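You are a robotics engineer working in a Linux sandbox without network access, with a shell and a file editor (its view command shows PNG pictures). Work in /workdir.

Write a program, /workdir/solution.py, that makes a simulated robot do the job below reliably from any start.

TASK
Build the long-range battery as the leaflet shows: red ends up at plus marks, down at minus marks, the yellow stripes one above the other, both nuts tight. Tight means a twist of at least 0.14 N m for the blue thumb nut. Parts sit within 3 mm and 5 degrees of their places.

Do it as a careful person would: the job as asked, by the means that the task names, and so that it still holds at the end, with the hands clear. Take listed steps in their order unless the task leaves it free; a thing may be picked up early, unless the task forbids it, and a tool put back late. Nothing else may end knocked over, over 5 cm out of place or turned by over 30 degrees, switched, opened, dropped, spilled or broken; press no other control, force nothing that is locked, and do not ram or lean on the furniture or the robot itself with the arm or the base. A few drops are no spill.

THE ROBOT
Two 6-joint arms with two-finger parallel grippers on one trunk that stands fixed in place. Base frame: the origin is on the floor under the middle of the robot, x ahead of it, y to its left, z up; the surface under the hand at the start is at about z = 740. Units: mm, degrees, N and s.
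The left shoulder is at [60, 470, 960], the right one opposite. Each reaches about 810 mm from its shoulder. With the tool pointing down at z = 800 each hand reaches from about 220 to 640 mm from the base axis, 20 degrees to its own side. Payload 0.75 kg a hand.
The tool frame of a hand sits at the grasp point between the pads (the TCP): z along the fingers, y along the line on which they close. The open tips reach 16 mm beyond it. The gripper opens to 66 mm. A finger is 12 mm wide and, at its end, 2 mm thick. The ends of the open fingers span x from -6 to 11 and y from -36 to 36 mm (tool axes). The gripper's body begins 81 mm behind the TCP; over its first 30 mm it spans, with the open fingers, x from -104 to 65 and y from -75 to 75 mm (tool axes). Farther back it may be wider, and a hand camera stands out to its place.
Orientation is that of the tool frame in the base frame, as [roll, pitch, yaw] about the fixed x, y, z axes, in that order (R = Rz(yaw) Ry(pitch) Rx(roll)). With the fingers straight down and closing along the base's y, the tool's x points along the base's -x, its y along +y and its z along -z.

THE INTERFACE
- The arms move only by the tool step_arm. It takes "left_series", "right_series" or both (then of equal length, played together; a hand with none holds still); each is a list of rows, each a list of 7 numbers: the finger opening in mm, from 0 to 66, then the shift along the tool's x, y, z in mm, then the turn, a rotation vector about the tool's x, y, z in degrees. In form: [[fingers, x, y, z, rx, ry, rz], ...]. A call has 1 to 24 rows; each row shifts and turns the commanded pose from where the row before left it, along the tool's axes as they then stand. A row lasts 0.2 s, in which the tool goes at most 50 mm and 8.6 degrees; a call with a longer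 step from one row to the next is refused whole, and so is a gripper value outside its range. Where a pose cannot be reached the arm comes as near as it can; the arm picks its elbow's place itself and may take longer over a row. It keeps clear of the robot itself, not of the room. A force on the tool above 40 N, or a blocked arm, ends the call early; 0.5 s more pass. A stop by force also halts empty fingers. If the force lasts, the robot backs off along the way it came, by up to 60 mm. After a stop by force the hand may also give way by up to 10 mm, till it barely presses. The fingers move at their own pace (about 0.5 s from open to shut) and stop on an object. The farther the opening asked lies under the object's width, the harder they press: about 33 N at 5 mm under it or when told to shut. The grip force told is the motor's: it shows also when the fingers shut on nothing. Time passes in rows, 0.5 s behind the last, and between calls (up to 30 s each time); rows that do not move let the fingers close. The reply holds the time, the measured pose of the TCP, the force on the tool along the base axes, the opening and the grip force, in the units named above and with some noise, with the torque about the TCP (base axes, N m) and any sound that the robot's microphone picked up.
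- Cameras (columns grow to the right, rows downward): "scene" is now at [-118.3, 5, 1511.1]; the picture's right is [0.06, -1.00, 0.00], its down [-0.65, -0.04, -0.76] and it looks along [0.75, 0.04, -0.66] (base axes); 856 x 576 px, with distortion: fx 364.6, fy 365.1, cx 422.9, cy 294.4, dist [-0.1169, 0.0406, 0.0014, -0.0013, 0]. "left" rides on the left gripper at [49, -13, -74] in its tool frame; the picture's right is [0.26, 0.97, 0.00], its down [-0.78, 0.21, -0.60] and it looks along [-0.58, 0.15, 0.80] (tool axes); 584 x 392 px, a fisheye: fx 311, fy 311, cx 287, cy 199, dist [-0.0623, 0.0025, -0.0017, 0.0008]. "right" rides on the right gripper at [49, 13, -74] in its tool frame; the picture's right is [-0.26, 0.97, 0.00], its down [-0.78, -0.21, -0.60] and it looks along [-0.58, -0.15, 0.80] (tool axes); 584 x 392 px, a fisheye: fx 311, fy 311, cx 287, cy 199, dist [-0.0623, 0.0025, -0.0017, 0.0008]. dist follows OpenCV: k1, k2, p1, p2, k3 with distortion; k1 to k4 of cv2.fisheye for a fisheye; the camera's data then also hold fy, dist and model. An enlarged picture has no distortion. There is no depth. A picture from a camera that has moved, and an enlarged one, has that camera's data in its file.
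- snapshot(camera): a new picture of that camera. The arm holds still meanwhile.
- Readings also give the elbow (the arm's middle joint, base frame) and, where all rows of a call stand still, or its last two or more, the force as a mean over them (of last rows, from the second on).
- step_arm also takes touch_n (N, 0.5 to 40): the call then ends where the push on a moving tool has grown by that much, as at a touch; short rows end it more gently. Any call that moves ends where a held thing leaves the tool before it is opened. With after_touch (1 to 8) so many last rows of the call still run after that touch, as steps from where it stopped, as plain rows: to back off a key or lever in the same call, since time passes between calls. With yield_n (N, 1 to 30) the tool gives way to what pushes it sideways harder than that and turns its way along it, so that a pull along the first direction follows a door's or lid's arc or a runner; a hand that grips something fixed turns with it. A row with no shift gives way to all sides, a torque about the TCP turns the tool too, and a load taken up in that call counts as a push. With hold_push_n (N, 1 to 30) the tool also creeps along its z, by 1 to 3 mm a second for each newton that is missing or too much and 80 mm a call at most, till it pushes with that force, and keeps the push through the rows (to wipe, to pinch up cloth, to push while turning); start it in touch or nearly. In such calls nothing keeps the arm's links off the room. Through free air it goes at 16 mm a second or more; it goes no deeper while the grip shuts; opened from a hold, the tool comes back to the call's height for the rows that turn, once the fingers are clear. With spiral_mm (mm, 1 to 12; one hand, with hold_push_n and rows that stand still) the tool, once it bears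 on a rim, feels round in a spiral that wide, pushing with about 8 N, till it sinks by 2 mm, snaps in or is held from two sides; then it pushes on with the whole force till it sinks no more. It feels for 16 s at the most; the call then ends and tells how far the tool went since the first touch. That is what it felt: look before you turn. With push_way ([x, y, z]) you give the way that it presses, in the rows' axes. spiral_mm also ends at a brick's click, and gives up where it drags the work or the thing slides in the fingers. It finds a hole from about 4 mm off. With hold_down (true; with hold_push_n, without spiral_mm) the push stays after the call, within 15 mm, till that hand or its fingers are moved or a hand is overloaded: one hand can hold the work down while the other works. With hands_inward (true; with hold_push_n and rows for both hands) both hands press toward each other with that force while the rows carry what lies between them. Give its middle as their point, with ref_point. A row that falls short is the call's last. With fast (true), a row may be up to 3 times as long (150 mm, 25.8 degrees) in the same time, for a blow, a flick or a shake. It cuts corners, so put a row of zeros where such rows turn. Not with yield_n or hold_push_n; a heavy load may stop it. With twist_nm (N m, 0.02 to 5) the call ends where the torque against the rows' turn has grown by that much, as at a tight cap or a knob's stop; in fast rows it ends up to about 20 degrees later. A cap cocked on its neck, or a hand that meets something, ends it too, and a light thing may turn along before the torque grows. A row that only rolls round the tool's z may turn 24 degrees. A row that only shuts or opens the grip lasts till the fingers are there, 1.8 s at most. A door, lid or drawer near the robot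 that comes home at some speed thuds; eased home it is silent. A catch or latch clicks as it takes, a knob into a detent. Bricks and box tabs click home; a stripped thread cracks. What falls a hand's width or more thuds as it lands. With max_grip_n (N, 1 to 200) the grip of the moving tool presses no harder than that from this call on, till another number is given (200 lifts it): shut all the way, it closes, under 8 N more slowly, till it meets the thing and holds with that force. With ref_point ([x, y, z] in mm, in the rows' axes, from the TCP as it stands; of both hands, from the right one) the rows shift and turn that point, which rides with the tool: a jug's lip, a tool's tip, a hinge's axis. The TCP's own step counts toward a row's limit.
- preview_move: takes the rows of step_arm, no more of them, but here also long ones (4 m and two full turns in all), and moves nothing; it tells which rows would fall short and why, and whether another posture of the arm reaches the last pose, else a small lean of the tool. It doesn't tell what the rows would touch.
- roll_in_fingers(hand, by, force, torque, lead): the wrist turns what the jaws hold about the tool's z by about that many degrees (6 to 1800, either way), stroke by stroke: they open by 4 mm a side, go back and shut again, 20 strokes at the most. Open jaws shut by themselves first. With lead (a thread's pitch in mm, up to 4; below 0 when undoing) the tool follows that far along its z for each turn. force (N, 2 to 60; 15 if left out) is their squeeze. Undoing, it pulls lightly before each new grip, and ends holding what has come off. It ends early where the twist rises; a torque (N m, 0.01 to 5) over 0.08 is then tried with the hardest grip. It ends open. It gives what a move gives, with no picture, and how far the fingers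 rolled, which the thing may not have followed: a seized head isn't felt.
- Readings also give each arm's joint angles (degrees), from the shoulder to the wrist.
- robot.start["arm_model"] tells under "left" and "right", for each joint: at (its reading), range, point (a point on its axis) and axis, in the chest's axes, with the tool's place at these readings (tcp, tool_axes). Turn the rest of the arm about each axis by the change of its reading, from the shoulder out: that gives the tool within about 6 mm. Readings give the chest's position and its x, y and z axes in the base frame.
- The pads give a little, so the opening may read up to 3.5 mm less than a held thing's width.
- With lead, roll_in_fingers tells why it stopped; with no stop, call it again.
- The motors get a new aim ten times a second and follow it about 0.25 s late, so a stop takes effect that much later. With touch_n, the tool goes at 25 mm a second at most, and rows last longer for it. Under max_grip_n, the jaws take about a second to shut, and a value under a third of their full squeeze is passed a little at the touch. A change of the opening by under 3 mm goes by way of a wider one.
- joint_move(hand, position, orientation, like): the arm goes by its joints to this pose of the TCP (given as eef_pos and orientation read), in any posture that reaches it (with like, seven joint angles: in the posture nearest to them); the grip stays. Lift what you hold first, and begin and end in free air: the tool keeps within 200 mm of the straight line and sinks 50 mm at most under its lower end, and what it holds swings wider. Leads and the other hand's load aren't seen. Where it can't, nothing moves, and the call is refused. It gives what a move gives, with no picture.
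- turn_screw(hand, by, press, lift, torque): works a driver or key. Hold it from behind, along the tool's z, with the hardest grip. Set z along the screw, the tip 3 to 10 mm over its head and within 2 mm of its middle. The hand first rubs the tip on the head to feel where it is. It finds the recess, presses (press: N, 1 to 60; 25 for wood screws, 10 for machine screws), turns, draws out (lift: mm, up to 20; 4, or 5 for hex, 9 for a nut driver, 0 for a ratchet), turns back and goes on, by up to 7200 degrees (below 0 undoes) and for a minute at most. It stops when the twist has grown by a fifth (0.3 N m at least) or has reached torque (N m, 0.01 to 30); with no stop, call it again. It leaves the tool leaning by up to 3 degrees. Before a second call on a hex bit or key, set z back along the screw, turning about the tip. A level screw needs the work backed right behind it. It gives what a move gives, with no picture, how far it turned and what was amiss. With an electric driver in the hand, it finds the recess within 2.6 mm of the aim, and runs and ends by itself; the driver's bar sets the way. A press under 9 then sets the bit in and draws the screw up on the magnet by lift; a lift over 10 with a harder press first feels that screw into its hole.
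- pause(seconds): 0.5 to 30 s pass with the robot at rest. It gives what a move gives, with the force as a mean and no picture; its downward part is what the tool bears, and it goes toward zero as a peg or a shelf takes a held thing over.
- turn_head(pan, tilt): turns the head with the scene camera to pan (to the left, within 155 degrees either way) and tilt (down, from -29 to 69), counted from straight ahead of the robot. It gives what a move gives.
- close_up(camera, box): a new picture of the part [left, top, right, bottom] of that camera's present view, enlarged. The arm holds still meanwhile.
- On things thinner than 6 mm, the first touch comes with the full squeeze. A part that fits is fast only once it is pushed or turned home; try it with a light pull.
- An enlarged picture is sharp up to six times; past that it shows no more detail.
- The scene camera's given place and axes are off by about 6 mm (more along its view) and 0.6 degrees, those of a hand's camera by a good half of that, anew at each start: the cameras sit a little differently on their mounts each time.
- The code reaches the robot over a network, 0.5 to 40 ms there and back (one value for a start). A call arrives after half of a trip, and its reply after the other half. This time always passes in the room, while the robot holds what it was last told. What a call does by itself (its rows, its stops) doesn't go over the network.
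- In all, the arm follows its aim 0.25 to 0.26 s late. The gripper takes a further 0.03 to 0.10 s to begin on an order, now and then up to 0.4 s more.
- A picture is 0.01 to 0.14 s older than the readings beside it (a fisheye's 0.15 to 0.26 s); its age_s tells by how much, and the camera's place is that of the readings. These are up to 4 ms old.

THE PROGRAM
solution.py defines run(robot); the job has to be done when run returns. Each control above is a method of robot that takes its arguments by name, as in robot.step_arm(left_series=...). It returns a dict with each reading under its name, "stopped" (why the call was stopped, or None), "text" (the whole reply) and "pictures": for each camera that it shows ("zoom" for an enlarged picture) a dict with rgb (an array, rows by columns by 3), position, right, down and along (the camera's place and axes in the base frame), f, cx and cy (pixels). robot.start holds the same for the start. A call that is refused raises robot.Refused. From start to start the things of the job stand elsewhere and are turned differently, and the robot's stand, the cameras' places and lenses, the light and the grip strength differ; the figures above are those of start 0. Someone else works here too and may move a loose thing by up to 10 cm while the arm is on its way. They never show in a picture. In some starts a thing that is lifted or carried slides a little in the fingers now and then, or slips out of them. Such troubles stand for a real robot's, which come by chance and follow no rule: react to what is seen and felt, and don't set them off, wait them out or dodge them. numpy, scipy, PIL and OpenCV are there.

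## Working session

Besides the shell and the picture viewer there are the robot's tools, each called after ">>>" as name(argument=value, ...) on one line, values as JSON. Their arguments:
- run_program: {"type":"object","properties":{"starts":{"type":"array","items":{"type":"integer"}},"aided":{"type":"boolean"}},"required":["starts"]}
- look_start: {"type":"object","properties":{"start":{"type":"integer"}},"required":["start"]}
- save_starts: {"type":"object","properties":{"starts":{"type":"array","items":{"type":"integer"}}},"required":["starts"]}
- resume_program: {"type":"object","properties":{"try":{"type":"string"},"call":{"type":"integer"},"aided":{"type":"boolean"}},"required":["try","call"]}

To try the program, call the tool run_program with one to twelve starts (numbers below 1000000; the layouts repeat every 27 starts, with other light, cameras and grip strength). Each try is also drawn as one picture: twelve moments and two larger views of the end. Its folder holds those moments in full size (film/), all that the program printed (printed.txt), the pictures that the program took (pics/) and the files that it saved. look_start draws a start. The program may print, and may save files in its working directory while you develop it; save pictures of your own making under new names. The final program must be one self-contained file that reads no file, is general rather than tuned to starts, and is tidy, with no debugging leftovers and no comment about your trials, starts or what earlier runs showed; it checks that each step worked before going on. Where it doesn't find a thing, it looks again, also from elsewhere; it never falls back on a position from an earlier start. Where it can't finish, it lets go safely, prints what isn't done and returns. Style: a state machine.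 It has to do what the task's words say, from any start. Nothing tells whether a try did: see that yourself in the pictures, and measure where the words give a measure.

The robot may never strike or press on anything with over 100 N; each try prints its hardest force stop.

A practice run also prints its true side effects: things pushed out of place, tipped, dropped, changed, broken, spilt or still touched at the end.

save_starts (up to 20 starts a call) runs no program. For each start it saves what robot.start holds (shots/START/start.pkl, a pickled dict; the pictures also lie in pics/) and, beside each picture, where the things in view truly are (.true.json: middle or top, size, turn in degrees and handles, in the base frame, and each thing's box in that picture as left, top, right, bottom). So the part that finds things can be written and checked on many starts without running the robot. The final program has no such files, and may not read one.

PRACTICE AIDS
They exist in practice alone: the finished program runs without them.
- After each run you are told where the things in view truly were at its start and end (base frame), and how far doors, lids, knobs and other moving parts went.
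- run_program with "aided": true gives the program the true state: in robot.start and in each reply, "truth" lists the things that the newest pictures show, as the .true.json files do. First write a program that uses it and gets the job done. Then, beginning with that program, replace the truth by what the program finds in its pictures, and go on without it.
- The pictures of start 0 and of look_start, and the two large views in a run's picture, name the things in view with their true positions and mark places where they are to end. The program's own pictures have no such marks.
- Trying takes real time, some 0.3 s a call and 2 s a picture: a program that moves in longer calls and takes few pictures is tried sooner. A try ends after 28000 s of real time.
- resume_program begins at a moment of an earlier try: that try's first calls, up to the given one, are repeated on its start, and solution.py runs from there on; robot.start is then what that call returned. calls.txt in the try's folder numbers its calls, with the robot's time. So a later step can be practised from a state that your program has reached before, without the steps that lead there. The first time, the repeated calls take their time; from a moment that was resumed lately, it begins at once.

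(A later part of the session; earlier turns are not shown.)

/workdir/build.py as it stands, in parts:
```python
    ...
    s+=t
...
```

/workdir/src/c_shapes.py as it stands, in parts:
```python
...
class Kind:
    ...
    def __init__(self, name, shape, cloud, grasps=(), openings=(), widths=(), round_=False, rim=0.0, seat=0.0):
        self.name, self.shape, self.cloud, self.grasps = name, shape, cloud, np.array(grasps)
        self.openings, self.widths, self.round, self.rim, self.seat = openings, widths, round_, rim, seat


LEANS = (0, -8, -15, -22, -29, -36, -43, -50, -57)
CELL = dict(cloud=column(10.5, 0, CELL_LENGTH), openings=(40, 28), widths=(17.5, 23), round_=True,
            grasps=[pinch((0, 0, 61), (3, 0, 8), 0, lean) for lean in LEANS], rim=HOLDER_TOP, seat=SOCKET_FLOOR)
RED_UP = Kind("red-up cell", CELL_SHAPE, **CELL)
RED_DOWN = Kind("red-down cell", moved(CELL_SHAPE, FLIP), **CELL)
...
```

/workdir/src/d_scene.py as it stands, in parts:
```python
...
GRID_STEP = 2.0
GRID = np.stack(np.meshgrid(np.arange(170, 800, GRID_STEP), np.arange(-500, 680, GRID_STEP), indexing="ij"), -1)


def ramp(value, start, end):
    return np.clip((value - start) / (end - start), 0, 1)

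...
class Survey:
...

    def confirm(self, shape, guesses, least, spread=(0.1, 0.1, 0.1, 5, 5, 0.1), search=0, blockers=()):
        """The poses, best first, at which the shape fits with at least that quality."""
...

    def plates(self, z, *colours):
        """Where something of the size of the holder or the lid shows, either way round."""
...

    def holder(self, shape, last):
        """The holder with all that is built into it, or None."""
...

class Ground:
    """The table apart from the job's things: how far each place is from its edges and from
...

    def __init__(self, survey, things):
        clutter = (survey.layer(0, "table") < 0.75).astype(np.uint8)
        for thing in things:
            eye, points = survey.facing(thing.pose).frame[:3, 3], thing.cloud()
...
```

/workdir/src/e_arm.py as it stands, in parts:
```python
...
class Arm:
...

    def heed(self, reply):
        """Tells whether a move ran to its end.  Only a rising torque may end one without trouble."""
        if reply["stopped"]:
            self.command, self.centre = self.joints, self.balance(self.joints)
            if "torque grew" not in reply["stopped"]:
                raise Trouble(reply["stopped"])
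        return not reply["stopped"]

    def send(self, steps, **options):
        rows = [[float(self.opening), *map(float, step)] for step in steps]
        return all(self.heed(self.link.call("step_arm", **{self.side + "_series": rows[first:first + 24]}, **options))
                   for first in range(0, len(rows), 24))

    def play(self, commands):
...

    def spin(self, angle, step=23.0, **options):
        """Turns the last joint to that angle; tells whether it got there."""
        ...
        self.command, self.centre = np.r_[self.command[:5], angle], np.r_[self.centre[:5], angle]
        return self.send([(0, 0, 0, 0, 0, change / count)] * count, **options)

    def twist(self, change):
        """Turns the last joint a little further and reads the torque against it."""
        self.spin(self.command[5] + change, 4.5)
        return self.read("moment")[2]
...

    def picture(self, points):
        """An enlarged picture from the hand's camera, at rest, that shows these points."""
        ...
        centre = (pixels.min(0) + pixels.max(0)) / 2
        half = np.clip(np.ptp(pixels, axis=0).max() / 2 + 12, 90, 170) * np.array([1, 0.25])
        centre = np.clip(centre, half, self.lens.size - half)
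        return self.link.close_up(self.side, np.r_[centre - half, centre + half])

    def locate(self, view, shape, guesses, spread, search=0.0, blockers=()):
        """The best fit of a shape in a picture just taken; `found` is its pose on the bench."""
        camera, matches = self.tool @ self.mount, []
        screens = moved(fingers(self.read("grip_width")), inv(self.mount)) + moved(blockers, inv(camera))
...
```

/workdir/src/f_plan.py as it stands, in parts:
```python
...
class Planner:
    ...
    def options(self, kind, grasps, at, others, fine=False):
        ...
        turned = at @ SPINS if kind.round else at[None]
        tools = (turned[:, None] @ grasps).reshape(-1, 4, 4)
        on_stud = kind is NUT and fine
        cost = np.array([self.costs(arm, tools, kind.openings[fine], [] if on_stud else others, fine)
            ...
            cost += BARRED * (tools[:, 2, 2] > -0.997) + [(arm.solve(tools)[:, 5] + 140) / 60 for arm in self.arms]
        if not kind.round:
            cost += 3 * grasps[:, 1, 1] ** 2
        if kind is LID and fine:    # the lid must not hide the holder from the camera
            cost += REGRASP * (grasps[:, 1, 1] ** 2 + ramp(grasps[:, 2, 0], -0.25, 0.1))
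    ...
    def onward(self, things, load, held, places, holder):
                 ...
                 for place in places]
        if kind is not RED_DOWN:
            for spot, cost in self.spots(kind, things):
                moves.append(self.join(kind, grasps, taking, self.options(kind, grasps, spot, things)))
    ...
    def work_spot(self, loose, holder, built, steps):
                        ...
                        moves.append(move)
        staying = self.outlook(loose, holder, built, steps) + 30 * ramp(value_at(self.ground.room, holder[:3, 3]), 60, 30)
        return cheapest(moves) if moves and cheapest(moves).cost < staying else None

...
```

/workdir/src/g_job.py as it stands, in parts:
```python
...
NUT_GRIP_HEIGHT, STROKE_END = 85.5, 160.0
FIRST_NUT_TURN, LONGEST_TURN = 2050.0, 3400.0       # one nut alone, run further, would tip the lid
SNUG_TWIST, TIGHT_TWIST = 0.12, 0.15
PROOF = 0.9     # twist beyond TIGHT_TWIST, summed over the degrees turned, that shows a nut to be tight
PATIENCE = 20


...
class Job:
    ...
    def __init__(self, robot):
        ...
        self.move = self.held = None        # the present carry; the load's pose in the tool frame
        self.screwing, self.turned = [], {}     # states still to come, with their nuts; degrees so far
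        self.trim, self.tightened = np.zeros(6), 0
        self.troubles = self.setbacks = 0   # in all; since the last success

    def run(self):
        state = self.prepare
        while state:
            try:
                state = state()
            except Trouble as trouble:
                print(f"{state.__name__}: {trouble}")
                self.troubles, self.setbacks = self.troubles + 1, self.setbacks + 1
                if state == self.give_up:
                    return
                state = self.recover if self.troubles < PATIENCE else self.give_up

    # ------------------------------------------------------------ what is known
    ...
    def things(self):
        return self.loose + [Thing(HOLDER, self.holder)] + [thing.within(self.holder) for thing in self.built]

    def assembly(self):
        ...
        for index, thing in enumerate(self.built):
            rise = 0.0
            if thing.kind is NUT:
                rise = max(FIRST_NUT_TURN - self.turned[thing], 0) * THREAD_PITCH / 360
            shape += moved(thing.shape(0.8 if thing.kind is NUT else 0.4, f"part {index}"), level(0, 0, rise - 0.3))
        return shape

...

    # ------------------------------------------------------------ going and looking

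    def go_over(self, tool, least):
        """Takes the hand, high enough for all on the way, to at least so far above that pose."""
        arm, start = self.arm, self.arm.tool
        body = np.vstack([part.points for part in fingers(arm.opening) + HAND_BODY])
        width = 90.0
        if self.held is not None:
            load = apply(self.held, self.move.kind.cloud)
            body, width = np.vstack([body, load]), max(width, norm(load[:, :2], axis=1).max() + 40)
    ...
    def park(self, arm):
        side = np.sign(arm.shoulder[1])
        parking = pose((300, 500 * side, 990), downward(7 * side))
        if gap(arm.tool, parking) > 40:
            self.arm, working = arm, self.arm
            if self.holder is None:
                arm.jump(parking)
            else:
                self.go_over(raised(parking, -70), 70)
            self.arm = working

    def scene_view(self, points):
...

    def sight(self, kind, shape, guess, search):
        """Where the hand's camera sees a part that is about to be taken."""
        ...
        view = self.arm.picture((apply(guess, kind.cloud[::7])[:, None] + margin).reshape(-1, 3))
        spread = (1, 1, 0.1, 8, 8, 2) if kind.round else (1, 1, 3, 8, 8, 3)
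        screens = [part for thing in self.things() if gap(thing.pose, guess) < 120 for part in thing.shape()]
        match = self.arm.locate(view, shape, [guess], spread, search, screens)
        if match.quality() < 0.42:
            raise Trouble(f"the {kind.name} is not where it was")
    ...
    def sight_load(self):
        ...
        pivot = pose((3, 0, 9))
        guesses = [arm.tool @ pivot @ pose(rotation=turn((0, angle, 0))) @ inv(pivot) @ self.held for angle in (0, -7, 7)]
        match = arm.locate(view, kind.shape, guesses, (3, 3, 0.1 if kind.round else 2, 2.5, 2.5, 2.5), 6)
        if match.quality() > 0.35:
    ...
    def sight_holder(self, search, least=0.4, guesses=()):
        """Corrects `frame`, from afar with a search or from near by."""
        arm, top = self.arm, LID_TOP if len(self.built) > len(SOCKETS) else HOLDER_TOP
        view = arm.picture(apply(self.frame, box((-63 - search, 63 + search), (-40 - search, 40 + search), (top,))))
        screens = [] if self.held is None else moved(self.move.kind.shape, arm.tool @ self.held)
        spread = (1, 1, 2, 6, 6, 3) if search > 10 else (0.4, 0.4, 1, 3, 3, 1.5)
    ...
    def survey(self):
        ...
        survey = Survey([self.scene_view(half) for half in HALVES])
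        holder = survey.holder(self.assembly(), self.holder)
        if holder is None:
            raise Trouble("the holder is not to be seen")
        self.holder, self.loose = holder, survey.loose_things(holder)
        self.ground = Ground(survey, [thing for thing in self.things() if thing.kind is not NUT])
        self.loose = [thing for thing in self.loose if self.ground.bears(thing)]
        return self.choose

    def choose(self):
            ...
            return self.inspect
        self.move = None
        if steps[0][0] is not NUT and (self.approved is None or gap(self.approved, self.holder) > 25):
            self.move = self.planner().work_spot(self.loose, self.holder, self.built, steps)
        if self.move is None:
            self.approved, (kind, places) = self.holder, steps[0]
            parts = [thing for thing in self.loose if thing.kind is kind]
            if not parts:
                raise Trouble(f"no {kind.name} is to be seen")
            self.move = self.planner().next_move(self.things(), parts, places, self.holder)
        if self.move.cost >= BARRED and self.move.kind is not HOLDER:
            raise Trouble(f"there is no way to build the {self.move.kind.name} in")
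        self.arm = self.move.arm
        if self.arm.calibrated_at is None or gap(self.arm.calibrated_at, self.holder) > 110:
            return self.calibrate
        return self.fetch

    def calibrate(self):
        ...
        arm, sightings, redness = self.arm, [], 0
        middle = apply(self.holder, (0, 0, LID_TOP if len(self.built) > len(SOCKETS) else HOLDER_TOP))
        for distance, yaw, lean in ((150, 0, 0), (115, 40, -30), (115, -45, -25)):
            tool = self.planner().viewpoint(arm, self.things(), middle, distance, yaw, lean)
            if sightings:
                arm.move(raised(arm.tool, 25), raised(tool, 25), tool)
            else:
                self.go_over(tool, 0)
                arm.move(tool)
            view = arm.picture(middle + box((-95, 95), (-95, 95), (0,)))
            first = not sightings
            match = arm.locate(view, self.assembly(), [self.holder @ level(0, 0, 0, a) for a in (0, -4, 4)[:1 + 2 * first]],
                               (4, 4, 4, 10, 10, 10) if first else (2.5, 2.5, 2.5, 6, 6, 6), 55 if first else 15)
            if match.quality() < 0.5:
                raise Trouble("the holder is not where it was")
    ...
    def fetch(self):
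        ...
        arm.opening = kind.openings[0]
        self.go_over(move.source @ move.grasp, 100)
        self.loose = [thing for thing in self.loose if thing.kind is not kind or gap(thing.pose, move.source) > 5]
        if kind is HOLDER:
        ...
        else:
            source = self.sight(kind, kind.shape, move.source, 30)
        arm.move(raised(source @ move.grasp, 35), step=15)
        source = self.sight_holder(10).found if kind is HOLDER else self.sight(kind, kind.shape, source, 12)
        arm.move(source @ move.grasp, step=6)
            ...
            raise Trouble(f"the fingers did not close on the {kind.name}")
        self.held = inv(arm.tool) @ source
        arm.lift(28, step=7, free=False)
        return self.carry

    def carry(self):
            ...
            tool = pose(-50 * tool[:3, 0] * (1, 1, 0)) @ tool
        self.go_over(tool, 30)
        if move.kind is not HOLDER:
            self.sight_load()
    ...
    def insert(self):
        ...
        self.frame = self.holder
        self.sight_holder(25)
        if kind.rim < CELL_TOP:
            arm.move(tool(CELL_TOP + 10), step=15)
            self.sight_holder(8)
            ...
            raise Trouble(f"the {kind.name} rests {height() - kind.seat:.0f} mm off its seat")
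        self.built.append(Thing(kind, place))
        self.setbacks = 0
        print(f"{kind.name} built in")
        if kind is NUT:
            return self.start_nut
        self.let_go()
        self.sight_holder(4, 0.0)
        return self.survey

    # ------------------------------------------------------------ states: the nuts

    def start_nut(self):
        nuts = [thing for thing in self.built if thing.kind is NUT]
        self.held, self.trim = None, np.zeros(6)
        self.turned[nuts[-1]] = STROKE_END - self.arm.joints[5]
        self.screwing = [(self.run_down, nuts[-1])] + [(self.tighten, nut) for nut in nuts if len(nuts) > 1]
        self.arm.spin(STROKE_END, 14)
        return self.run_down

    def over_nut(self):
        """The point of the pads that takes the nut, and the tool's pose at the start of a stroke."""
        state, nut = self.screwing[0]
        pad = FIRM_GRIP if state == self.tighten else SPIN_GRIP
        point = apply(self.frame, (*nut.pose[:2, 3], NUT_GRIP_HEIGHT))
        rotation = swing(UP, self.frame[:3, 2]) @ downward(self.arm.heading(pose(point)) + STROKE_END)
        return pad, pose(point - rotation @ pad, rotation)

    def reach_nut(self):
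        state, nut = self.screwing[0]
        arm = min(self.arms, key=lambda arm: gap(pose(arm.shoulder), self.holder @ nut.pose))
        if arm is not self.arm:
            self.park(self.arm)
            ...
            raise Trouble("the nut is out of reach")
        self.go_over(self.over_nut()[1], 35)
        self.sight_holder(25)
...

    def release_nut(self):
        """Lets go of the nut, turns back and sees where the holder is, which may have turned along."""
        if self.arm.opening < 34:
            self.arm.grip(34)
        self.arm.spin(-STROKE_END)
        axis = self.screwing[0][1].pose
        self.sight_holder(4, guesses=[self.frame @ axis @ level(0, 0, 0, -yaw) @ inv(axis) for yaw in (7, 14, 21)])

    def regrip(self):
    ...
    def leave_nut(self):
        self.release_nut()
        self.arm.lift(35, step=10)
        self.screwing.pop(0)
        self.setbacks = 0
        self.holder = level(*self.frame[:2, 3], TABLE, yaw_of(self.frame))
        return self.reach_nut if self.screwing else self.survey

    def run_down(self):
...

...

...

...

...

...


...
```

```bash
cd /workdir && for r in 030_start0 030_start3; do echo $r; cat runs/$r/printed.txt | uniq -c | head -30; awk '/  move nut/{f=1} f' runs/$r/dev.txt | grep -v "parts\|spin\|see sight_holder.* s4 " | cut -c1-210 | head -42; done
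```

```text
030_start0
      1 carry: stopped in row 8 (left hand): the held thing left the tool; the commanded pose is now the measured one
      3 red-up cell built in
      3 red-down cell built in
      1 fetch: stopped in row 6 (left hand): the held thing left the tool; the commanded pose is now the measured one
      1 lid built in
      1 nut built in
      1 run_down: the holder is not where it was
      1 nut run down by 2049 degrees
      1 nut built in
      3 run_down: the holder is not where it was
      1 nut run down by 2201 degrees
      1 nut tight at 0.21 N m
      1 nut tight at 0.20 N m
      1 nut tight at 0.21 N m
      1 the battery is built
#336 t485   move nut left c25 [ 465.7 -105.8  740. ] [-54.  77.  35.  -8.  31.  11.] -> [450. 100. 740.] [-31.  69.  50. -39.  72. 120.] None
#336 t485 STATE fetch left
#340 t494  see sight q0.96 n103 s30 [ 464.2 -106.9  740.5] d [-1.5 -1.   0.5] [ 0. -0.  0.]
#342 t496  see sight q0.96 n138 s12 [ 464.9 -107.7  740.2] d [ 0.7 -0.8 -0.3] [-0.   0.3  0. ]
#344 t499   grip 17.2 at [ 463.8 -105.2  762.5]
#345 t501 STATE carry left
#348 t506  see sight_load q0.88 n155 s6 [451.4 100.6 780.2] d [1.6 0.9 0.6] [-0.   2.9  0. ]
#348 t506 STATE set_down left
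#353 t513 STATE survey left
#358 t522   holder [313.  131.1] -106 [('rack', 350, -3), ('rack', 383, 249), ('nut', 411, -139), ('nut', 451, 101)]
#358 t522 STATE choose left
#358 t522   move nut left c1 [451.1 100.8 740. ] [-43.  62.  57.  -3.  59.   3.] -> [334.8 175.6 821.2] [ -48.   31.   97.   -2.   51. -166.] [-49.   9.]
#358 t522 STATE fetch left
#361 t529  see sight q0.95 n81 s30 [451.8 100.3 740.9] d [ 0.7 -0.5  0.9] [-0.   0.1 -0. ]
#363 t531  see sight q0.97 n127 s12 [451.  100.  740.5] d [-0.8 -0.4 -0.4] [ 0.1 -0.1  0. ]
#365 t534   grip 17.5 at [452.2 100.4 759.1]
#366 t536 STATE carry left
#370 t544  see sight_load q0.94 n151 s6 [334.4 174.8 856.4] d [-1.1 -1.1 -1.9] [ 0.9 -0.1 -0. ]
#370 t544 STATE insert left
#371 t544  see sight_holder q0.87 n546 s25 [312.3 132.  740.1] d [-0.6  0.9  0.1] [-0.1 -0.2  0. ]
#374 t546  see sight_holder q0.88 n601 s0 [313.3 130.8 740.2] d [ 0.9 -1.2  0.1] [ 0.3 -0.1 -0. ]
#386 t560   aim 0.9 calls 12 elbow 96 [-0.01, -0.04, -0.17, -0.04, 0.14, 0.03]
#387 t561   dip 4.6
#389 t562  see sight_load q0.95 n152 s6 [337.2 172.3 837. ] d [-0.3  0.2  0.7] [ 0.3 -1.2  0. ]
#391 t564  see sight_holder q0.94 n603 s0 [312.8 131.  740.2] d [-0.5  0.1 -0.1] [-0. -0. -0.]
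#403 t578   aim 0.8 calls 12 elbow 98 [-0.01, -0.04, -0.23, -0.04, 0.22, 0.03]
#404 t579   dip 2.7
#404 t579 PRINT nut built in
#404 t579 STATE start_nut left
#405 t584 STATE run_down left
#409 t590 PRINT run_down: the holder is not where it was
#409 t590 STATE recover left
#411 t594 STATE survey left
#416 t601   holder [312.8 131.2] -105 [('rack', 350, -3), ('rack', 383, 249), ('nut', 411, -139), ('nut', 396, 198)]
#416 t601 STATE choose left
#416 t601   move nut left c1 [451.1 100.8 740. ] [-43.  62.  57.  -3.  59.   3.] -> [334.8 175.6 821.2] [ -48.   31.   97.   -2.   51. -166.] [-49.   9.]
#416 t601 STATE reach_nut left
#420 t610  see sight_holder q0.95 n587 s25 [313.  130.8 740.4] d [ 0.1 -0.4  0.4] [-0.  -0.3 -0.1]
#421 t612 STATE run_down left
#425 t615   grip 17.2 at [335.4 176.2 842.3]
#431 t632   grip 17.2 at [334.9 176.4 842.5]
#437 t648   grip 17.5 at [334.1 177.8 841. ]
030_start3
      3 red-up cell built in
      3 red-down cell built in
      1 lid built in
      1 nut built in
      1 run_down: the holder is not where it was
      1 nut run down by 2049 degrees
      1 nut built in
      6 run_down: the holder is not where it was
      1 nut run down by 2300 degrees
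      1 reach_nut: the holder is not where it was
      1 tighten: the holder is not where it was
     11 survey: the holder is not to be seen
      1 not done: [] 2
#372 t488   move nut right c1 [ 478.8 -275.   740. ] [25. 50. 81.  0. 50. -3.] -> [303.4 -27.3 821.1] [  61.   49.   65.    0.   67. -159.] [49.  9.]
#372 t488 STATE fetch right
#375 t494  see sight q0.94 n83 s30 [ 476.1 -269.8  739.6] d [-2.7  5.1 -0.4] [0.1 0.2 0. ]
#377 t495  see sight q0.97 n122 s12 [ 475.5 -270.   739.7] d [-0.7 -0.1  0.1] [ 0.1  0.  -0. ]
#379 t498   grip 17.7 at [ 476.4 -267.6  757.3]
#380 t500 STATE carry right
#384 t508  see sight_load q0.92 n158 s6 [302.8 -28.1 858.9] d [ 0.1 -2.1 -0.3] [ 0.3 -0.5  0. ]
#384 t508 STATE insert right
#385 t508  see sight_holder q0.91 n517 s25 [296.4  22.9 739.3] d [ 0.   0.9 -0.8] [-0.2  0.5  0.5]
#388 t510  see sight_holder q0.90 n582 s0 [296.2  22.8 739.6] d [-0.2 -0.1  0.3] [ 0.  -0.   0.1]
#391 t514   aim 1.5 calls 3 elbow 66 [-0.09, -0.05, -0.08, 0.08, 0.06, -0.16]
#392 t514  see sight_holder q0.91 n589 s0 [296.2  22.8 739.8] d [ 0.  -0.1  0.2] [-0.  -0.1 -0. ]
#392 t514   aim 0.3 calls 0 elbow 66 [-0.09, -0.05, -0.08, 0.08, 0.06, -0.16]
#393 t516   dip 3.2
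#393 t516 PRINT nut built in
#393 t516 STATE start_nut right
#394 t521 STATE run_down right
#398 t526 PRINT run_down: the holder is not where it was
#398 t526 STATE recover right
#400 t530 STATE survey right
#406 t543   holder [296.4  22.1] -92 [('rack', 520, 297), ('rack', 385, -93), ('nut', 616, -161)]
#406 t543 STATE choose right
#406 t543   move nut right c1 [ 478.8 -275.   740. ] [25. 50. 81.  0. 50. -3.] -> [303.4 -27.3 821.1] [  61.   49.   65.    0.   67. -159.] [49.  9.]
#406 t543 STATE reach_nut right
#411 t558  see sight_holder q0.92 n571 s25 [296.2  22.2 739.8] d [-0.2  0.1 -0.3] [-0.1  0.3  0.2]
#412 t560 STATE run_down right
#416 t563   grip 17.7 at [303.5 -27.  840.3]
#422 t578   grip 17.7 at [303.4 -28.  840.3]
#432 t597   grip 17.7 at [301.9 -29.4 839.3]
#438 t612   grip 17.7 at [303.6 -30.  840.4]
#444 t627   grip 17.7 at [303.4 -29.9 840.5]
#450 t640   grip 17.7 at [303.2 -30.2 840.4]
#451 t644 PRINT nut run down by 2049 degrees
#455 t649 STATE survey right
#461 t663   holder [295.9  18.5] -91 [('rack', 520, 297), ('rack', 385, -93), ('nut', 616, -161)]
#461 t663 STATE choose right
#461 t663   move nut right c23 [ 615.8 -160.6  740. ] [ 32.  66.  55. -15.  34.  29.] -> [450.  50. 740.] [ 49.  70.  46.  19.  40. -36.] None
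#461 t663 STATE fetch right
#464 t670  see sight q0.96 n109 s30 [ 611.9 -157.1  737.1] d [-4.   3.5 -2.9] [ 0.1  0.3 -0. ]
#466 t671  see sight q0.97 n133 s12 [ 611.4 -157.   739.4] d [-0.5  0.1  2.2] [ 0.1  0.2 -0. ]
#468 t675   grip 17.5 at [ 607.  -156.2  761.6]
#469 t676 STATE carry right
```

```bash
cd /workdir && cp -r src src_030 && python3 - <<'E'
import re
def edit(f,pairs):
    s=open('src/'+f).read()
    for a,b in pairs:
        assert s.count(a)==1,(f,a,s.count(a))
        s=s.replace(a,b)
    open('src/'+f,'w').write(s)

edit('c_shapes.py',[
('''self.round, self.rim, self.seat = openings, widths, round_, rim, seat
''','''self.round, self.rim, self.seat = openings, widths, round_, rim, seat

    def lying(self):
        """The pose of a round part that lies along x, its own x upward."""
        radius, _, length = self.cloud.max(0)
        return frame_from_axes([UP, (0, -1, 0), (1, 0, 0)], (-length / 2, 0, radius))
'''),
('''            grasps=[pinch((0, 0, 61), (3, 0, 8), 0, lean) for lean in LEANS], rim=HOLDER_TOP, seat=SOCKET_FLOOR)
''','''            grasps=[pinch((0, 0, 61), (3, 0, 8 if lean > -55 else 10), 0, lean) for lean in LEANS + (-65, -72)],
            rim=HOLDER_TOP, seat=SOCKET_FLOOR)
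'''),
])

s=open('src/d_scene.py').read()
a=s.index('    def confirm(self'); b=s.index('    def plates(self')
s=s[:a]+'''    def fit(self, shape, guess, spread=SMALL, search=0, blockers=()):
        """The match of a shape near a guess; `found` is its pose, brought along the line of sight
        to the height of the guess."""
        view = self.facing(guess)
        back = inv(view.frame)

        def grounded(seen):
            ray = view.frame[:3, :3] @ seen[:3, 3]
            seen = view.frame @ seen
            return pose(ray * (guess[2, 3] - seen[2, 3]) / ray[2]) @ seen

        start = grounded(slid(view, shape, back @ guess, search, step=2)[0]) if search else guess
        match = Match(view, shape, back @ start, spread, 9, moved(blockers, back))
        match.found = grounded(match.pose)
        return match

    def confirm(self, shape, guesses, least, *options, **more):
        """The poses, best first, at which the shape fits with at least that quality."""
        matches = [self.fit(shape, guess, *options, **more) for guess in guesses]
        return [match.found for match in sorted(matches, key=Match.merit, reverse=True) if match.quality() >= least]

'''+s[b:]
a=s.index('    def holder(self'); b=s.index('class Ground')
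s=s[:a]+'''    def holder(self, shape, top, last):
        """The holder with all that is built into it, up to that height; or None."""
        found = [] if last is None else self.confirm(shape, [last], 0.6, LARGE, 16)
        if not found:
            guesses = self.plates(top - 6, "dark", "red", "teal")
            if last is not None:
                guesses += [pose((*at[:2, 3], TABLE), last[:3, :3]) for at in guesses[::2]]
                guesses += [last @ level(0, 0, 0, yaw) for yaw in range(-32, 33, 8)]
            found = self.confirm(shape, guesses, 0.45, LARGE, 40)
        return found[0] if found else None

    def loose_things(self, holder, assembly):
        """The racks and the parts that stand upright outside the holder."""
        wood, blue = self.layer(14, "wood"), self.layer(8, "blue")
        scores = {yaw: patch(wood, (66, 26), yaw=yaw) - patch(wood, (84, 44), (74, 34), yaw)
                  for yaw in range(0, 180, 6)}
        racks = self.confirm(RACK.shape, peaks(scores, 0.35, 50, 2), 0.25, (0.1, 0.1, 3, 5, 5, 0.1))
        lids = [at for at in self.plates(6, "dark", "teal") if gap(at, holder) > 70]
        screens = moved(assembly, holder)
        things = [Thing(RACK, at) for at in racks]
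        things += [Thing(LID, at) for at in self.confirm(LID.shape, lids, 0.55, LARGE, blockers=screens)[:1]]
        sleeve = patch(self.layer(30, "teal") + self.layer(50, "teal"), 7) / 2
        for hole in [rack @ level(x, 0, SOCKET_FLOOR) for rack in racks for x in RACK_HOLES]:
            if value_at(sleeve, hole[:3, 3]) > 0.6:
                found = self.confirm(RED_DOWN.shape, [hole], 0.4, blockers=moved(RACK.shape[:1], raised(hole, -5)))
                things += [Thing(RED_DOWN, at) for at in found]
        sleeve = patch(self.layer(5, "teal") + self.layer(25, "teal"), 7) / 2
        cap = patch(self.layer(68, "red"), 10, 5)
        cells = peaks({0: np.minimum(sleeve, cap) + sleeve * cap}, 0.6, 19, 12)
        nuts = peaks({0: patch(blue, 9) - 2 * patch(blue, 22, 16)}, 0.3, 18, 8)
        for kind, guesses, least in ((RED_UP, cells, 0.45), (NUT, nuts, 0.4)):
            for at in self.confirm(kind.shape, guesses, least, blockers=screens):
                outside = (np.abs(apply(inv(holder), at[:3, 3])[:2]) > (63, 40)).any()
                if outside and all(gap(at, thing.pose) > 15 for thing in things):
                    things.append(Thing(kind, at))
        return things

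    def fallen(self, kind, screens):
        """Cells or nuts that lie on their side."""
        if kind is NUT:
            scores, yaws = {0: patch(self.layer(10, "blue"), 6)}, range(0, 180, 15)
        else:
            body, yaws = self.layer(14, "teal", "red"), (0, 180)
            scores = {yaw: patch(body, (32, 8), yaw=yaw) - patch(body, (46, 22), (40, 16), yaw)
                      for yaw in range(0, 180, 4)}
        guesses = [at @ level(0, 0, 0, yaw) for at in peaks(scores, 0.5, 20, 4) for yaw in yaws]
        found = self.confirm(moved(kind.shape, kind.lying()), guesses, 0.55, (0.1, 0.1, 5, 5, 5, 2), blockers=screens)
        return [Thing(kind, at @ kind.lying()) for at in found]


'''+s[b:]
open('src/d_scene.py','w').write(s)
edit('d_scene.py',[
('''indexing="ij"), -1)


def ramp''','''indexing="ij"), -1)
SMALL, LARGE = (0.1, 0.1, 0.1, 5, 5, 0.1), (0.1, 0.1, 3, 7, 7, 8)      # how far a first guess may be off


def ramp'''),
('''    def __init__(self, survey, things):
        clutter = (survey.layer(0, "table") < 0.75).astype(np.uint8)
''','''    def __init__(self, survey, things, before):
        clutter = (survey.layer(0, "table") < 0.75).astype(np.uint8)
        self.clutter = clutter = clutter & before.clutter if before else clutter
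'''),
])

edit('e_arm.py',[
('''    def heed(self, reply):
        """Tells whether a move ran to its end.  Only a rising torque may end one without trouble."""
        if reply["stopped"]:
            self.command, self.centre = self.joints, self.balance(self.joints)
            if "torque grew" not in reply["stopped"]:
                raise Trouble(reply["stopped"])
        return not reply["stopped"]

    def send(self, steps, **options):
        rows = [[float(self.opening), *map(float, step)] for step in steps]
        return all(self.heed(self.link.call("step_arm", **{self.side + "_series": rows[first:first + 24]}, **options))
                   for first in range(0, len(rows), 24))
''','''    def heed(self, reply, harmless=()):
        """Tells whether a move ran to its end.  A stop is a trouble, unless for a harmless reason."""
        if reply["stopped"]:
            self.command, self.centre = self.joints, self.balance(self.joints)
            if not any(reason in reply["stopped"] for reason in harmless):
                raise Trouble(reply["stopped"])
        return not reply["stopped"]

    def send(self, steps, harmless=(), **options):
        rows = [[float(self.opening), *map(float, step)] for step in steps]
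        calls = [{self.side + "_series": rows[first:first + 24], **options} for first in range(0, len(rows), 24)]
        return all(self.heed(self.link.call("step_arm", **call), harmless) for call in calls)
'''),
('''    def spin(self, angle, step=23.0, **options):''','''    def spin(self, angle, step=23.5, **options):'''),
('''change / count)] * count, **options)''','''change / count)] * count, ("torque grew", "left the tool"), **options)'''),
('''change, 4.5)''','''change)'''),
('''    def picture(self, points):''','''    def picture(self, points, widest=170):'''),
('''+ 12, 90, 170) *''','''+ 12, 90, widest) *'''),
('''        return self.link.close_up(self.side, np.r_[centre - half, centre + half])
''','''        view = self.link.close_up(self.side, np.r_[centre - half, centre + half])
        view.frame = self.tool @ self.mount
        return view
'''),
('''        camera, matches = self.tool @ self.mount, []''','''        camera, matches = view.frame, []'''),
])

edit('f_plan.py',[
('''        tools = (turned[:, None] @ grasps).reshape(-1, 4, 4)
''','''        if kind is NUT and tilt_of(at) > 45:        # either face may end up on top
            turned = np.vstack([turned, turned @ pose((0, 0, NUT_HEIGHT), FLIP[:3, :3])])
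        tools = (turned[:, None] @ grasps).reshape(-1, 4, 4)
'''),
('''        if not kind.round:
            cost += 3 * grasps[:, 1, 1] ** 2
''','''        cost += REGRASP * (grasps[:, 2, 2] > -0.5) if kind.round else 3 * grasps[:, 1, 1] ** 2
'''),
('''        if kind is not RED_DOWN:
            for spot''','''        if kind is not RED_DOWN or not places:
            for spot'''),
('''        staying = self.outlook(loose, holder, built, steps) + 30 * ramp(value_at(self.ground.room, holder[:3, 3]), 60, 30)
''','''        at_edge = ramp(value_at(self.ground.room, holder[:3, 3]), 60, 30)
        staying = self.outlook(loose, holder, built, steps) + 30 * at_edge
'''),
])

edit('g_job.py',[
('''FIRST_NUT_TURN, LONGEST_TURN = 2050.0, 3400.0       # one nut alone, run further, would tip the lid
SNUG_TWIST, TIGHT_TWIST = 0.12, 0.15
PROOF = 0.9     # twist beyond TIGHT_TWIST, summed over the degrees turned, that shows a nut to be tight
PATIENCE = 20
''','''RUN_DOWN_TURN = 2050.0      # to just over the lid; one nut alone, run further, would tip it
SEATED_TWIST, SNUG_TWIST, TIGHT_TWIST = 0.04, 0.12, 0.15
PROOF = 0.11                # the sum of readings beyond TIGHT_TWIST that noise does not reach
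DRAGGED = 10.0              # only a tight nut drags the battery round so far in one stroke
LOOKOUTS = [level(x, y, TABLE + 240) for x in (330, 530) for y in (-200, 60, 320)]
PATIENCE, MOST_STATES = 12, 500
'''),
('''        self.screwing, self.turned = [], {}     # states still to come, with their nuts; degrees so far
        self.trim, self.tightened = np.zeros(6), 0
        self.troubles = self.setbacks = 0   # in all; since the last success

    def run(self):
        state = self.prepare
        while state:
            try:
                state = state()
            except Trouble as trouble:
                print(f"{state.__name__}: {trouble}")
                self.troubles, self.setbacks = self.troubles + 1, self.setbacks + 1
                if state == self.give_up:
                    return
                state = self.recover if self.troubles < PATIENCE else self.give_up
''','''        self.over_place = False             # a part that leaves the fingers now may be in its place
        self.missed = []                    # where a part was looked for in vain
        self.screwing = []                  # the states still to come for the nuts, each with its nut
        self.turned, self.twists = {}, {}   # for each nut: degrees run down, the highest twist
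        self.trim = np.zeros(6)             # what the joint commands need to centre the fingers on a nut
        self.setbacks = 0                   # troubles since the last success

    def run(self):
        state = self.prepare
        for count in itertools.count():
            if self.setbacks >= PATIENCE or count >= MOST_STATES:
                state = self.give_up
            try:
                state = state()
            except (Trouble, ValueError) as trouble:
                print(f"{state.__name__}: {trouble}")
                self.setbacks += 1
                state = None if state == self.give_up else self.recover
            if state is None:
                return
'''),
('''        return self.loose + [Thing(HOLDER, self.holder)] + [thing.within(self.holder) for thing in self.built]
''','''        """All that stands on the table."""
        if self.holder is None or self.held is not None and self.move.kind is HOLDER:
            return self.loose
        return self.loose + [Thing(HOLDER, self.holder)] + [thing.within(self.holder) for thing in self.built]

    def top(self):
        return LID_TOP if any(thing.kind is LID for thing in self.built) else HOLDER_TOP
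'''),
('''            rise = 0.0
            if thing.kind is NUT:
                rise = max(FIRST_NUT_TURN - self.turned[thing], 0) * THREAD_PITCH / 360
            shape += moved(thing.shape(0.8 if thing.kind is NUT else 0.4, f"part {index}"), level(0, 0, rise - 0.3))
''','''            rise, slack = 0.0, 0.4
            if thing.kind is NUT:
                rise, slack = max(RUN_DOWN_TURN - self.turned.get(thing, 0), 0) * THREAD_PITCH / 360, 0.8
            shape += moved(thing.shape(slack, f"part {index}"), level(0, 0, rise - 0.3))
'''),
('''    # ------------------------------------------------------------ going and looking
''','''    def nearest_arm(self, place):
        return min(self.arms, key=lambda arm: gap(pose(arm.shoulder), place))

    # ------------------------------------------------------------ going and looking
'''),
('''    def go_over(self, tool, least):
        """Takes the hand, high enough for all on the way, to at least so far above that pose."""
        arm, start = self.arm, self.arm.tool
        body = np.vstack([part.points for part in fingers(arm.opening) + HAND_BODY])
        width = 90.0
        if self.held is not None:
''','''    def go_over(self, arm, tool, least):
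        """Takes the hand, high enough for all on the way, to at least so far above that pose."""
        start, width = arm.tool, 90.0
        body = np.vstack([part.points for part in fingers(arm.opening) + HAND_BODY])
        if self.held is not None and arm is self.arm:
'''),
('''        parking = pose((300, 500 * side, 990), downward(7 * side))
        if gap(arm.tool, parking) > 40:
            self.arm, working = arm, self.arm
            if self.holder is None:
                arm.jump(parking)
            else:
                self.go_over(raised(parking, -70), 70)
            self.arm = working
''','''        parking = pose((300, 500 * side, 990), downward(7 * side))
        if gap(arm.tool, parking) > 40:
            if arm.tool[2, 3] > 950:
                arm.jump(parking)
            else:
                self.go_over(arm, raised(parking, -70), 70)
'''),
('''    def sight(self, kind, shape, guess, search):''','''    def closer_looks(self):
        """Surveys by the hands' cameras, of one part of the table after another."""
        for place in sorted(LOOKOUTS, key=lambda place: gap(place, self.move.source) if self.move else 0):
            arm = self.nearest_arm(place)
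            tool = pose(place[:3, 3], downward(arm.heading(place)))
            arm.jump(tool)
            view = arm.picture(apply(tool, box((-170, 30), (-200, 200), (240,))), 220)
            self.park(arm)
            yield Survey([view])

    def sight(self, kind, guess, search):'''),
('''        spread = (1, 1, 0.1, 8, 8, 2) if kind.round else (1, 1, 3, 8, 8, 3)
''','''        spread = (1, 1, 0.1, 8, 8, 2) if kind.round else (1, 1, 3, 8, 8, 3)
        if tilt_of(guess) > 45:
            spread = (6, 1, 0.1, 2, 8, 8)
'''),
('''view, shape, [guess], spread, search, screens)
        if match.quality() < 0.42:''','''view, kind.shape, [guess], spread, search, screens)
        if match.quality() < (0.65 if kind.round and not self.setbacks else 0.45):'''),
('''        guesses = [arm.tool @ pivot @ pose(rotation=turn((0, angle, 0))) @ inv(pivot) @ self.held for angle in (0, -7, 7)]
''','''        guesses = [raised(arm.tool @ pivot @ pose(rotation=turn((0, angle, 0))) @ inv(pivot) @ self.held, -drop)
                   for drop in (0, 6, 12) for angle in (0, -7, 7)]
'''),
('''        arm, top = self.arm, LID_TOP if len(self.built) > len(SOCKETS) else HOLDER_TOP
        view = arm.picture(apply(self.frame, box((-63 - search, 63 + search), (-40 - search, 40 + search), (top,))))
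''','''        arm, (a, b) = self.arm, (63 + search, 40 + search)
        view = arm.picture(apply(self.frame, box((-a, a), (-b, b), (self.top(),))))
        if search > 10:
            guesses = [self.frame @ level(0, 0, 0, yaw) for yaw in (-6, 6)]
'''),
('''        holder = survey.holder(self.assembly(), self.holder)
        if holder is None:
            raise Trouble("the holder is not to be seen")
        self.holder, self.loose = holder, survey.loose_things(holder)
        self.ground = Ground(survey, [thing for thing in self.things() if thing.kind is not NUT])
        self.loose = [thing for thing in self.loose if self.ground.bears(thing)]
        return self.choose
''','''        for look in itertools.chain([survey], self.closer_looks()):
            holder = look.holder(self.assembly(), self.top(), self.holder)
            if holder is not None:
                break
        else:
            raise Trouble("the holder is not to be seen")
        self.holder, self.loose = holder, survey.loose_things(holder, self.assembly())
        self.ground = Ground(survey, [thing for thing in self.things() if thing.kind is not NUT], self.ground)
        self.loose = [thing for thing in self.loose if self.ground.bears(thing)]
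        return self.choose

    def search(self):
        """Looks from above for a part that the scene camera does not show, or that has fallen over."""
        kind, screens = self.steps()[0][0], moved(self.assembly(), self.holder)
        for look in self.closer_looks():
            found = look.loose_things(self.holder, self.assembly())
            found += look.fallen(kind, screens) if kind.round else []
            parts = [thing for thing in found if thing.kind is kind and self.ground.bears(thing)]
            if parts:
                part = max(parts, key=lambda part: look.fit(kind.shape, part.pose).quality())
                self.loose = [thing for thing in self.loose if thing.kind is not kind] + [part]
                self.missed = [place for place in self.missed if gap(place, part.pose) > 15]
                return self.choose
        raise Trouble(f"no {kind.name} is to be seen")
'''),
('''            parts = [thing for thing in self.loose if thing.kind is kind]
            if not parts:
                raise Trouble(f"no {kind.name} is to be seen")
''','''            parts = [thing for thing in self.loose
                     if thing.kind is kind and all(gap(place, thing.pose) > 15 for place in self.missed)]
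            if not parts:
                return self.search
'''),
('''        self.move = None
        if steps[0][0] is not NUT and (self.approved is None or gap(self.approved, self.holder) > 25):
            self.move = self.planner().work_spot(self.loose, self.holder, self.built, steps)
        if self.move is None:
            self.approved, (kind, places) = self.holder, steps[0]
''','''        move, (kind, places) = None, steps[0]
        if kind is not NUT and (self.approved is None or gap(self.approved, self.holder) > 25):
            move = self.planner().work_spot(self.loose, self.holder, self.built, steps)
        if move is None:
            self.approved = self.holder
'''),
('''            self.move = self.planner().next_move(self.things(), parts, places, self.holder)
        if self.move.cost >= BARRED and self.move.kind is not HOLDER:
            raise Trouble(f"there is no way to build the {self.move.kind.name} in")
        self.arm = self.move.arm
''','''            move = self.planner().next_move(self.things(), parts, places, self.holder)
            if move.cost >= BARRED:
                self.missed.append(move.source)
                self.approved = None
                raise Trouble(f"there is no way to build the {kind.name} in")
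        self.move, self.arm = move, move.arm
'''),
('''        middle = apply(self.holder, (0, 0, LID_TOP if len(self.built) > len(SOCKETS) else HOLDER_TOP))
''','''        middle = apply(self.holder, (0, 0, self.top()))
'''),
('''                self.go_over(tool, 0)
''','''                self.go_over(arm, tool, 0)
'''),
('''            first = not sightings
            match = arm.locate(view, self.assembly(), [self.holder @ level(0, 0, 0, a) for a in (0, -4, 4)[:1 + 2 * first]],
                               (4, 4, 4, 10, 10, 10) if first else (2.5, 2.5, 2.5, 6, 6, 6), 55 if first else 15)
''','''            if sightings:
                match = arm.locate(view, self.assembly(), [self.holder], (2.5, 2.5, 2.5, 6, 6, 6), 15)
            else:
                guesses = [self.holder @ level(0, 0, 0, angle) for angle in (0, -4, 4)]
                match = arm.locate(view, self.assembly(), guesses, (4, 4, 4, 10, 10, 10), 55)
'''),
('''        self.go_over(move.source @ move.grasp, 100)
''','''        self.go_over(arm, move.source @ move.grasp, 100)
        self.missed.append(move.source)
'''),
('''self.sight(kind, kind.shape, move.source, 30)''','''self.sight(kind, move.source, 30)'''),
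('''self.sight(kind, kind.shape, source, 12)''','''self.sight(kind, source, 12)'''),
('''        self.held = inv(arm.tool) @ source
''','''        self.held = inv(arm.tool) @ source
        self.missed.pop()
'''),
('''        self.go_over(tool, 30)
''','''        self.go_over(self.arm, tool, 30)
'''),
('''        self.sight_holder(25)
        if kind.rim < CELL_TOP:''','''        self.sight_holder(25)
        self.over_place = True
        if kind.rim < CELL_TOP:'''),
('''        self.built.append(Thing(kind, place))
        self.setbacks = 0
        print(f"{kind.name} built in")
        if kind is NUT:
            return self.start_nut
        self.let_go()
        self.sight_holder(4, 0.0)
        return self.survey
''','''        if kind is NUT:
            return self.start_nut
        self.let_go()
        return self.review

    def review(self):
        """Makes sure that a part which has left the fingers is in its place."""
        part, self.over_place = Thing(self.move.kind, self.move.place), False
        self.built.append(part)
        if self.sight_holder(6, 0.0).quality(f"part {len(self.built) - 1}") < 0.45:
            self.built.pop()
            raise Trouble(f"the {part.kind.name} is not in its place")
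        self.note_built(part)
        return self.survey

    def note_built(self, part):
        print(f"{part.kind.name} built in")
        self.setbacks = 0
        if part.kind is NUT:
            self.screwing = [(self.run_down, part)]
            for other in self.turned:
                self.screwing += [(self.tighten, nut) for nut in (part, other, part)]
            self.turned[part] = 0.0
'''),
('''        nuts = [thing for thing in self.built if thing.kind is NUT]
        self.held, self.trim = None, np.zeros(6)
        self.turned[nuts[-1]] = STROKE_END - self.arm.joints[5]
        self.screwing = [(self.run_down, nuts[-1])] + [(self.tighten, nut) for nut in nuts if len(nuts) > 1]
        self.arm.spin(STROKE_END, 14)
''','''        nut = Thing(NUT, self.move.place)
        self.held, self.over_place, self.trim = None, False, np.zeros(6)
        self.built.append(nut)
        self.note_built(nut)
        self.turned[nut] = STROKE_END - self.arm.joints[5]
        self.arm.spin(STROKE_END, 14)
'''),
('''        arm = min(self.arms, key=lambda arm: gap(pose(arm.shoulder), self.holder @ nut.pose))
''','''        arm = self.nearest_arm(self.holder @ nut.pose)
'''),
('''        self.go_over(self.over_nut()[1], 35)''','''        self.go_over(arm, self.over_nut()[1], 35)'''),
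('''    def release_nut(self):
        """Lets go of the nut, turns back and sees where the holder is, which may have turned along."""
        if self.arm.opening < 34:
            self.arm.grip(34)
        self.arm.spin(-STROKE_END)
        axis = self.screwing[0][1].pose
        self.sight_holder(4, guesses=[self.frame @ axis @ level(0, 0, 0, -yaw) @ inv(axis) for yaw in (7, 14, 21)])
''','''    def follow_holder(self):
        """Sees where the holder is, which may have turned along with the nut."""
        axis = self.screwing[0][1].pose
        self.sight_holder(4, guesses=[self.frame @ axis @ level(0, 0, 0, -yaw) @ inv(axis) for yaw in (7, 14, 21)])
        self.holder = level(*self.frame[:2, 3], TABLE, yaw_of(self.frame))

    def release_nut(self):
        if self.arm.opening < 34:
            self.arm.grip(34)
        self.arm.spin(-STROKE_END)
        self.follow_holder()
'''),
('''        self.arm.lift(35, step=10)
        self.screwing.pop(0)
        self.setbacks = 0
        self.holder = level(*self.frame[:2, 3], TABLE, yaw_of(self.frame))
        return self.reach_nut if self.screwing else self.survey
''','''        (_, nut), self.setbacks = self.screwing.pop(0), 0
        if self.screwing and self.screwing[0][1] is nut:
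            return self.screwing[0][0]
        self.arm.lift(35, step=10)
        return self.reach_nut if self.screwing else self.survey
'''),
('''        nut, alone = self.screwing[0][1], len(self.screwing) == 1
        while (rest := (FIRST_NUT_TURN if alone else LONGEST_TURN) - self.turned[nut]) > 40:''','''        nut = self.screwing[0][1]
        while (rest := RUN_DOWN_TURN - self.turned[nut]) > 40:'''),
('''self.turned[nut] > FIRST_NUT_TURN - 500''','''self.turned[nut] > RUN_DOWN_TURN - 500'''),
('''        self.go_over(self.planner().viewpoint(self.arm,''','''        self.go_over(self.arm, self.planner().viewpoint(self.arm,'''),
])
s=open('src/g_job.py').read()
a=s.index('    def tighten(self'); b=s.index('    # ------------------------------------------------------------ states: the end')
s=s[:a]+'''    def tighten(self):
        """Turns a nut in steps till its twist reads high, till it drags the battery round, or till
        the fingers have slipped on it for several strokes.  A weak grip bites better in brisk steps."""
        arm, nut = self.arm, self.screwing[0][1]
        friction = np.mean([arm.twist(12) for _ in range(8)])
        twists, surplus, tight, hard_strokes = [], 0.0, False, 2 * (nut in self.twists)
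        while not tight:
            if len(twists) > 80:
                raise Trouble("the nut does not get tight")
            self.regrip()
            start, step = self.frame, np.interp(arm.read("finger_force"), (26, 33), (23, 12))
            while not tight and arm.command[5] < 85 - STROKE_END and arm.read("grip_width") > NUT.widths[0]:
                twists.append(arm.twist(step) - friction)
                surplus = max(surplus + twists[-1] - TIGHT_TWIST, 0)
                if twists[-1] > SEATED_TWIST:
                    self.follow_holder()
                tight = surplus > PROOF or yaw_of(inv(self.frame) @ start) > DRAGGED
            hard_strokes += np.mean(twists[-4:]) > SEATED_TWIST
            tight = tight or hard_strokes >= 4
        self.twists[nut] = max(self.twists.get(nut, 0), *twists)
        print(f"nut tightened with up to {max(twists):.2f} N m")
        return self.leave_nut()

'''+s[b:]
a=s.index('    def recover(self'); b=s.index('def run(robot)')
s=s[:a]+'''    def recover(self):
        """Frees the hand, or keeps what it still holds, and takes it up."""
        arm, move, width = self.arm, self.move, self.arm.read("grip_width")
        if self.held is not None and not move.kind.widths[0] < width < move.kind.widths[1]:
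            self.held = None
        if self.held is None and arm.opening < 5:
            arm.grip(np.clip(width + 12, 26, 66))
        arm.lift(np.clip(920 - arm.tool[2, 3], 1, 60), step=10, free=False)
        if self.held is None and self.over_place:
            return self.review
        self.over_place = False
        if self.held is not None and move.kind is HOLDER:
            move.source, move.target = move.target, move.source
            return self.carry
        return self.survey if self.lens else self.prepare

    def give_up(self):
        """Tells what is left to do, stands a load on the table and takes the hands away."""
        left = [f"building a {kind.name} in" for kind, places in self.steps() for _ in places]
        print("not done:", ", ".join(left + ["tightening the nuts"] * bool(left or self.screwing)) or "the last look")
        self.recover()
        if self.held is not None:
            if self.move.kind is not HOLDER:
                load = Thing(self.move.kind, self.arm.tool @ self.held)
                self.move = self.planner(self.arm).onward(self.things(), load, self.held, [], self.holder)
            self.carry()
            self.set_down()
        for arm in self.arms:
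            self.park(arm)
        return None


'''+s[b:]
open('src/g_job.py','w').write(s)
E
python3 build.py && awk 'length>120{print FILENAME": "FNR": "length}' src/*.py; cat t15.py; python3 -c "
import json;d=json.load(open('runs/030_start3/pics/$(ls runs/030_start3/pics | grep zoom.json | sed -n 20p)'));print(d)"; python3 -m pyflakes solution.py
```

```text
1704 lines
from lib import *
import time
def load(s):
    d=glob.glob(f'runs/02[23]_start{s}')[0]; T=json.load(open(d+'/truth.json')); fs=sorted(glob.glob(d+'/pics/*zoom.png'))
    return [view(f[:-4]) for f in fs],T
def draw(things,G=None,extra=()):
    im=np.full(GRID.shape[:2]+(3,),255,np.uint8)
    if G is not None: im[G.room<1]=170; im[G.depth>0]=(im[G.depth>0]*(.8,.9,.7)).astype(np.uint8)
    col={'holder':(0,0,0),'lid':(200,0,200),'rack':(0,120,200),'nut':(255,0,0),'red-up cell':(0,0,255),'red-down cell':(160,160,0)}
    for t in things:
        for p in grid_index(t.cloud()): cv2.circle(im,(int(p[1]),int(p[0])),1,col[t.kind.name],-1)
    for t in extra:
        cv2.polylines(im,[cv2.convexHull(grid_index(t.cloud())[:,::-1].copy())],True,(0,200,0),2)
    return im[::-1,::-1].copy()
if __name__=='__main__':
  ims=[]; out={}
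  for s in range(14):
    vs,T=load(s); t0=time.time(); S=Survey(vs[:2]); H=S.holder(HOLDER.shape,None); th=[Thing(HOLDER,H)]+S.loose_things(H); G=Ground(S,[t for t in th if t.kind is not NUT]); th=[t for t in th if G.bears(t)]
    e=lambda k,P: wrap(yaw_of(P)-[t for t in T if k in t['name']][0]['yaw']).round()
    print(s,[sum(t.kind is k for t in th) for k in (RACK,LID,RED_UP,RED_DOWN,NUT)],e('holder',H),[e('lid',t.pose) for t in th if t.kind is LID],len(G.backdrop),round(time.time()-t0,1))
    ims.append(draw(th,G)); out[s]=([(t.kind.name,t.pose) for t in th],G.__dict__)
  mont(ims,cols=4,w=470); pickle.dump(out,open('layouts.pkl','wb'))
{'position': [279.9, -33.9, 909.4], 'right': [-0.6681, 0.744, -0.0027], 'down': [0.595, 0.5364, 0.5985], 'along': [0.4468, 0.3983, -0.8011], 'f': 509.2, 'cx': 163.8, 'cy': 533.4, 'age_s': 0.202}
python3.13: No module named pyflakes
```

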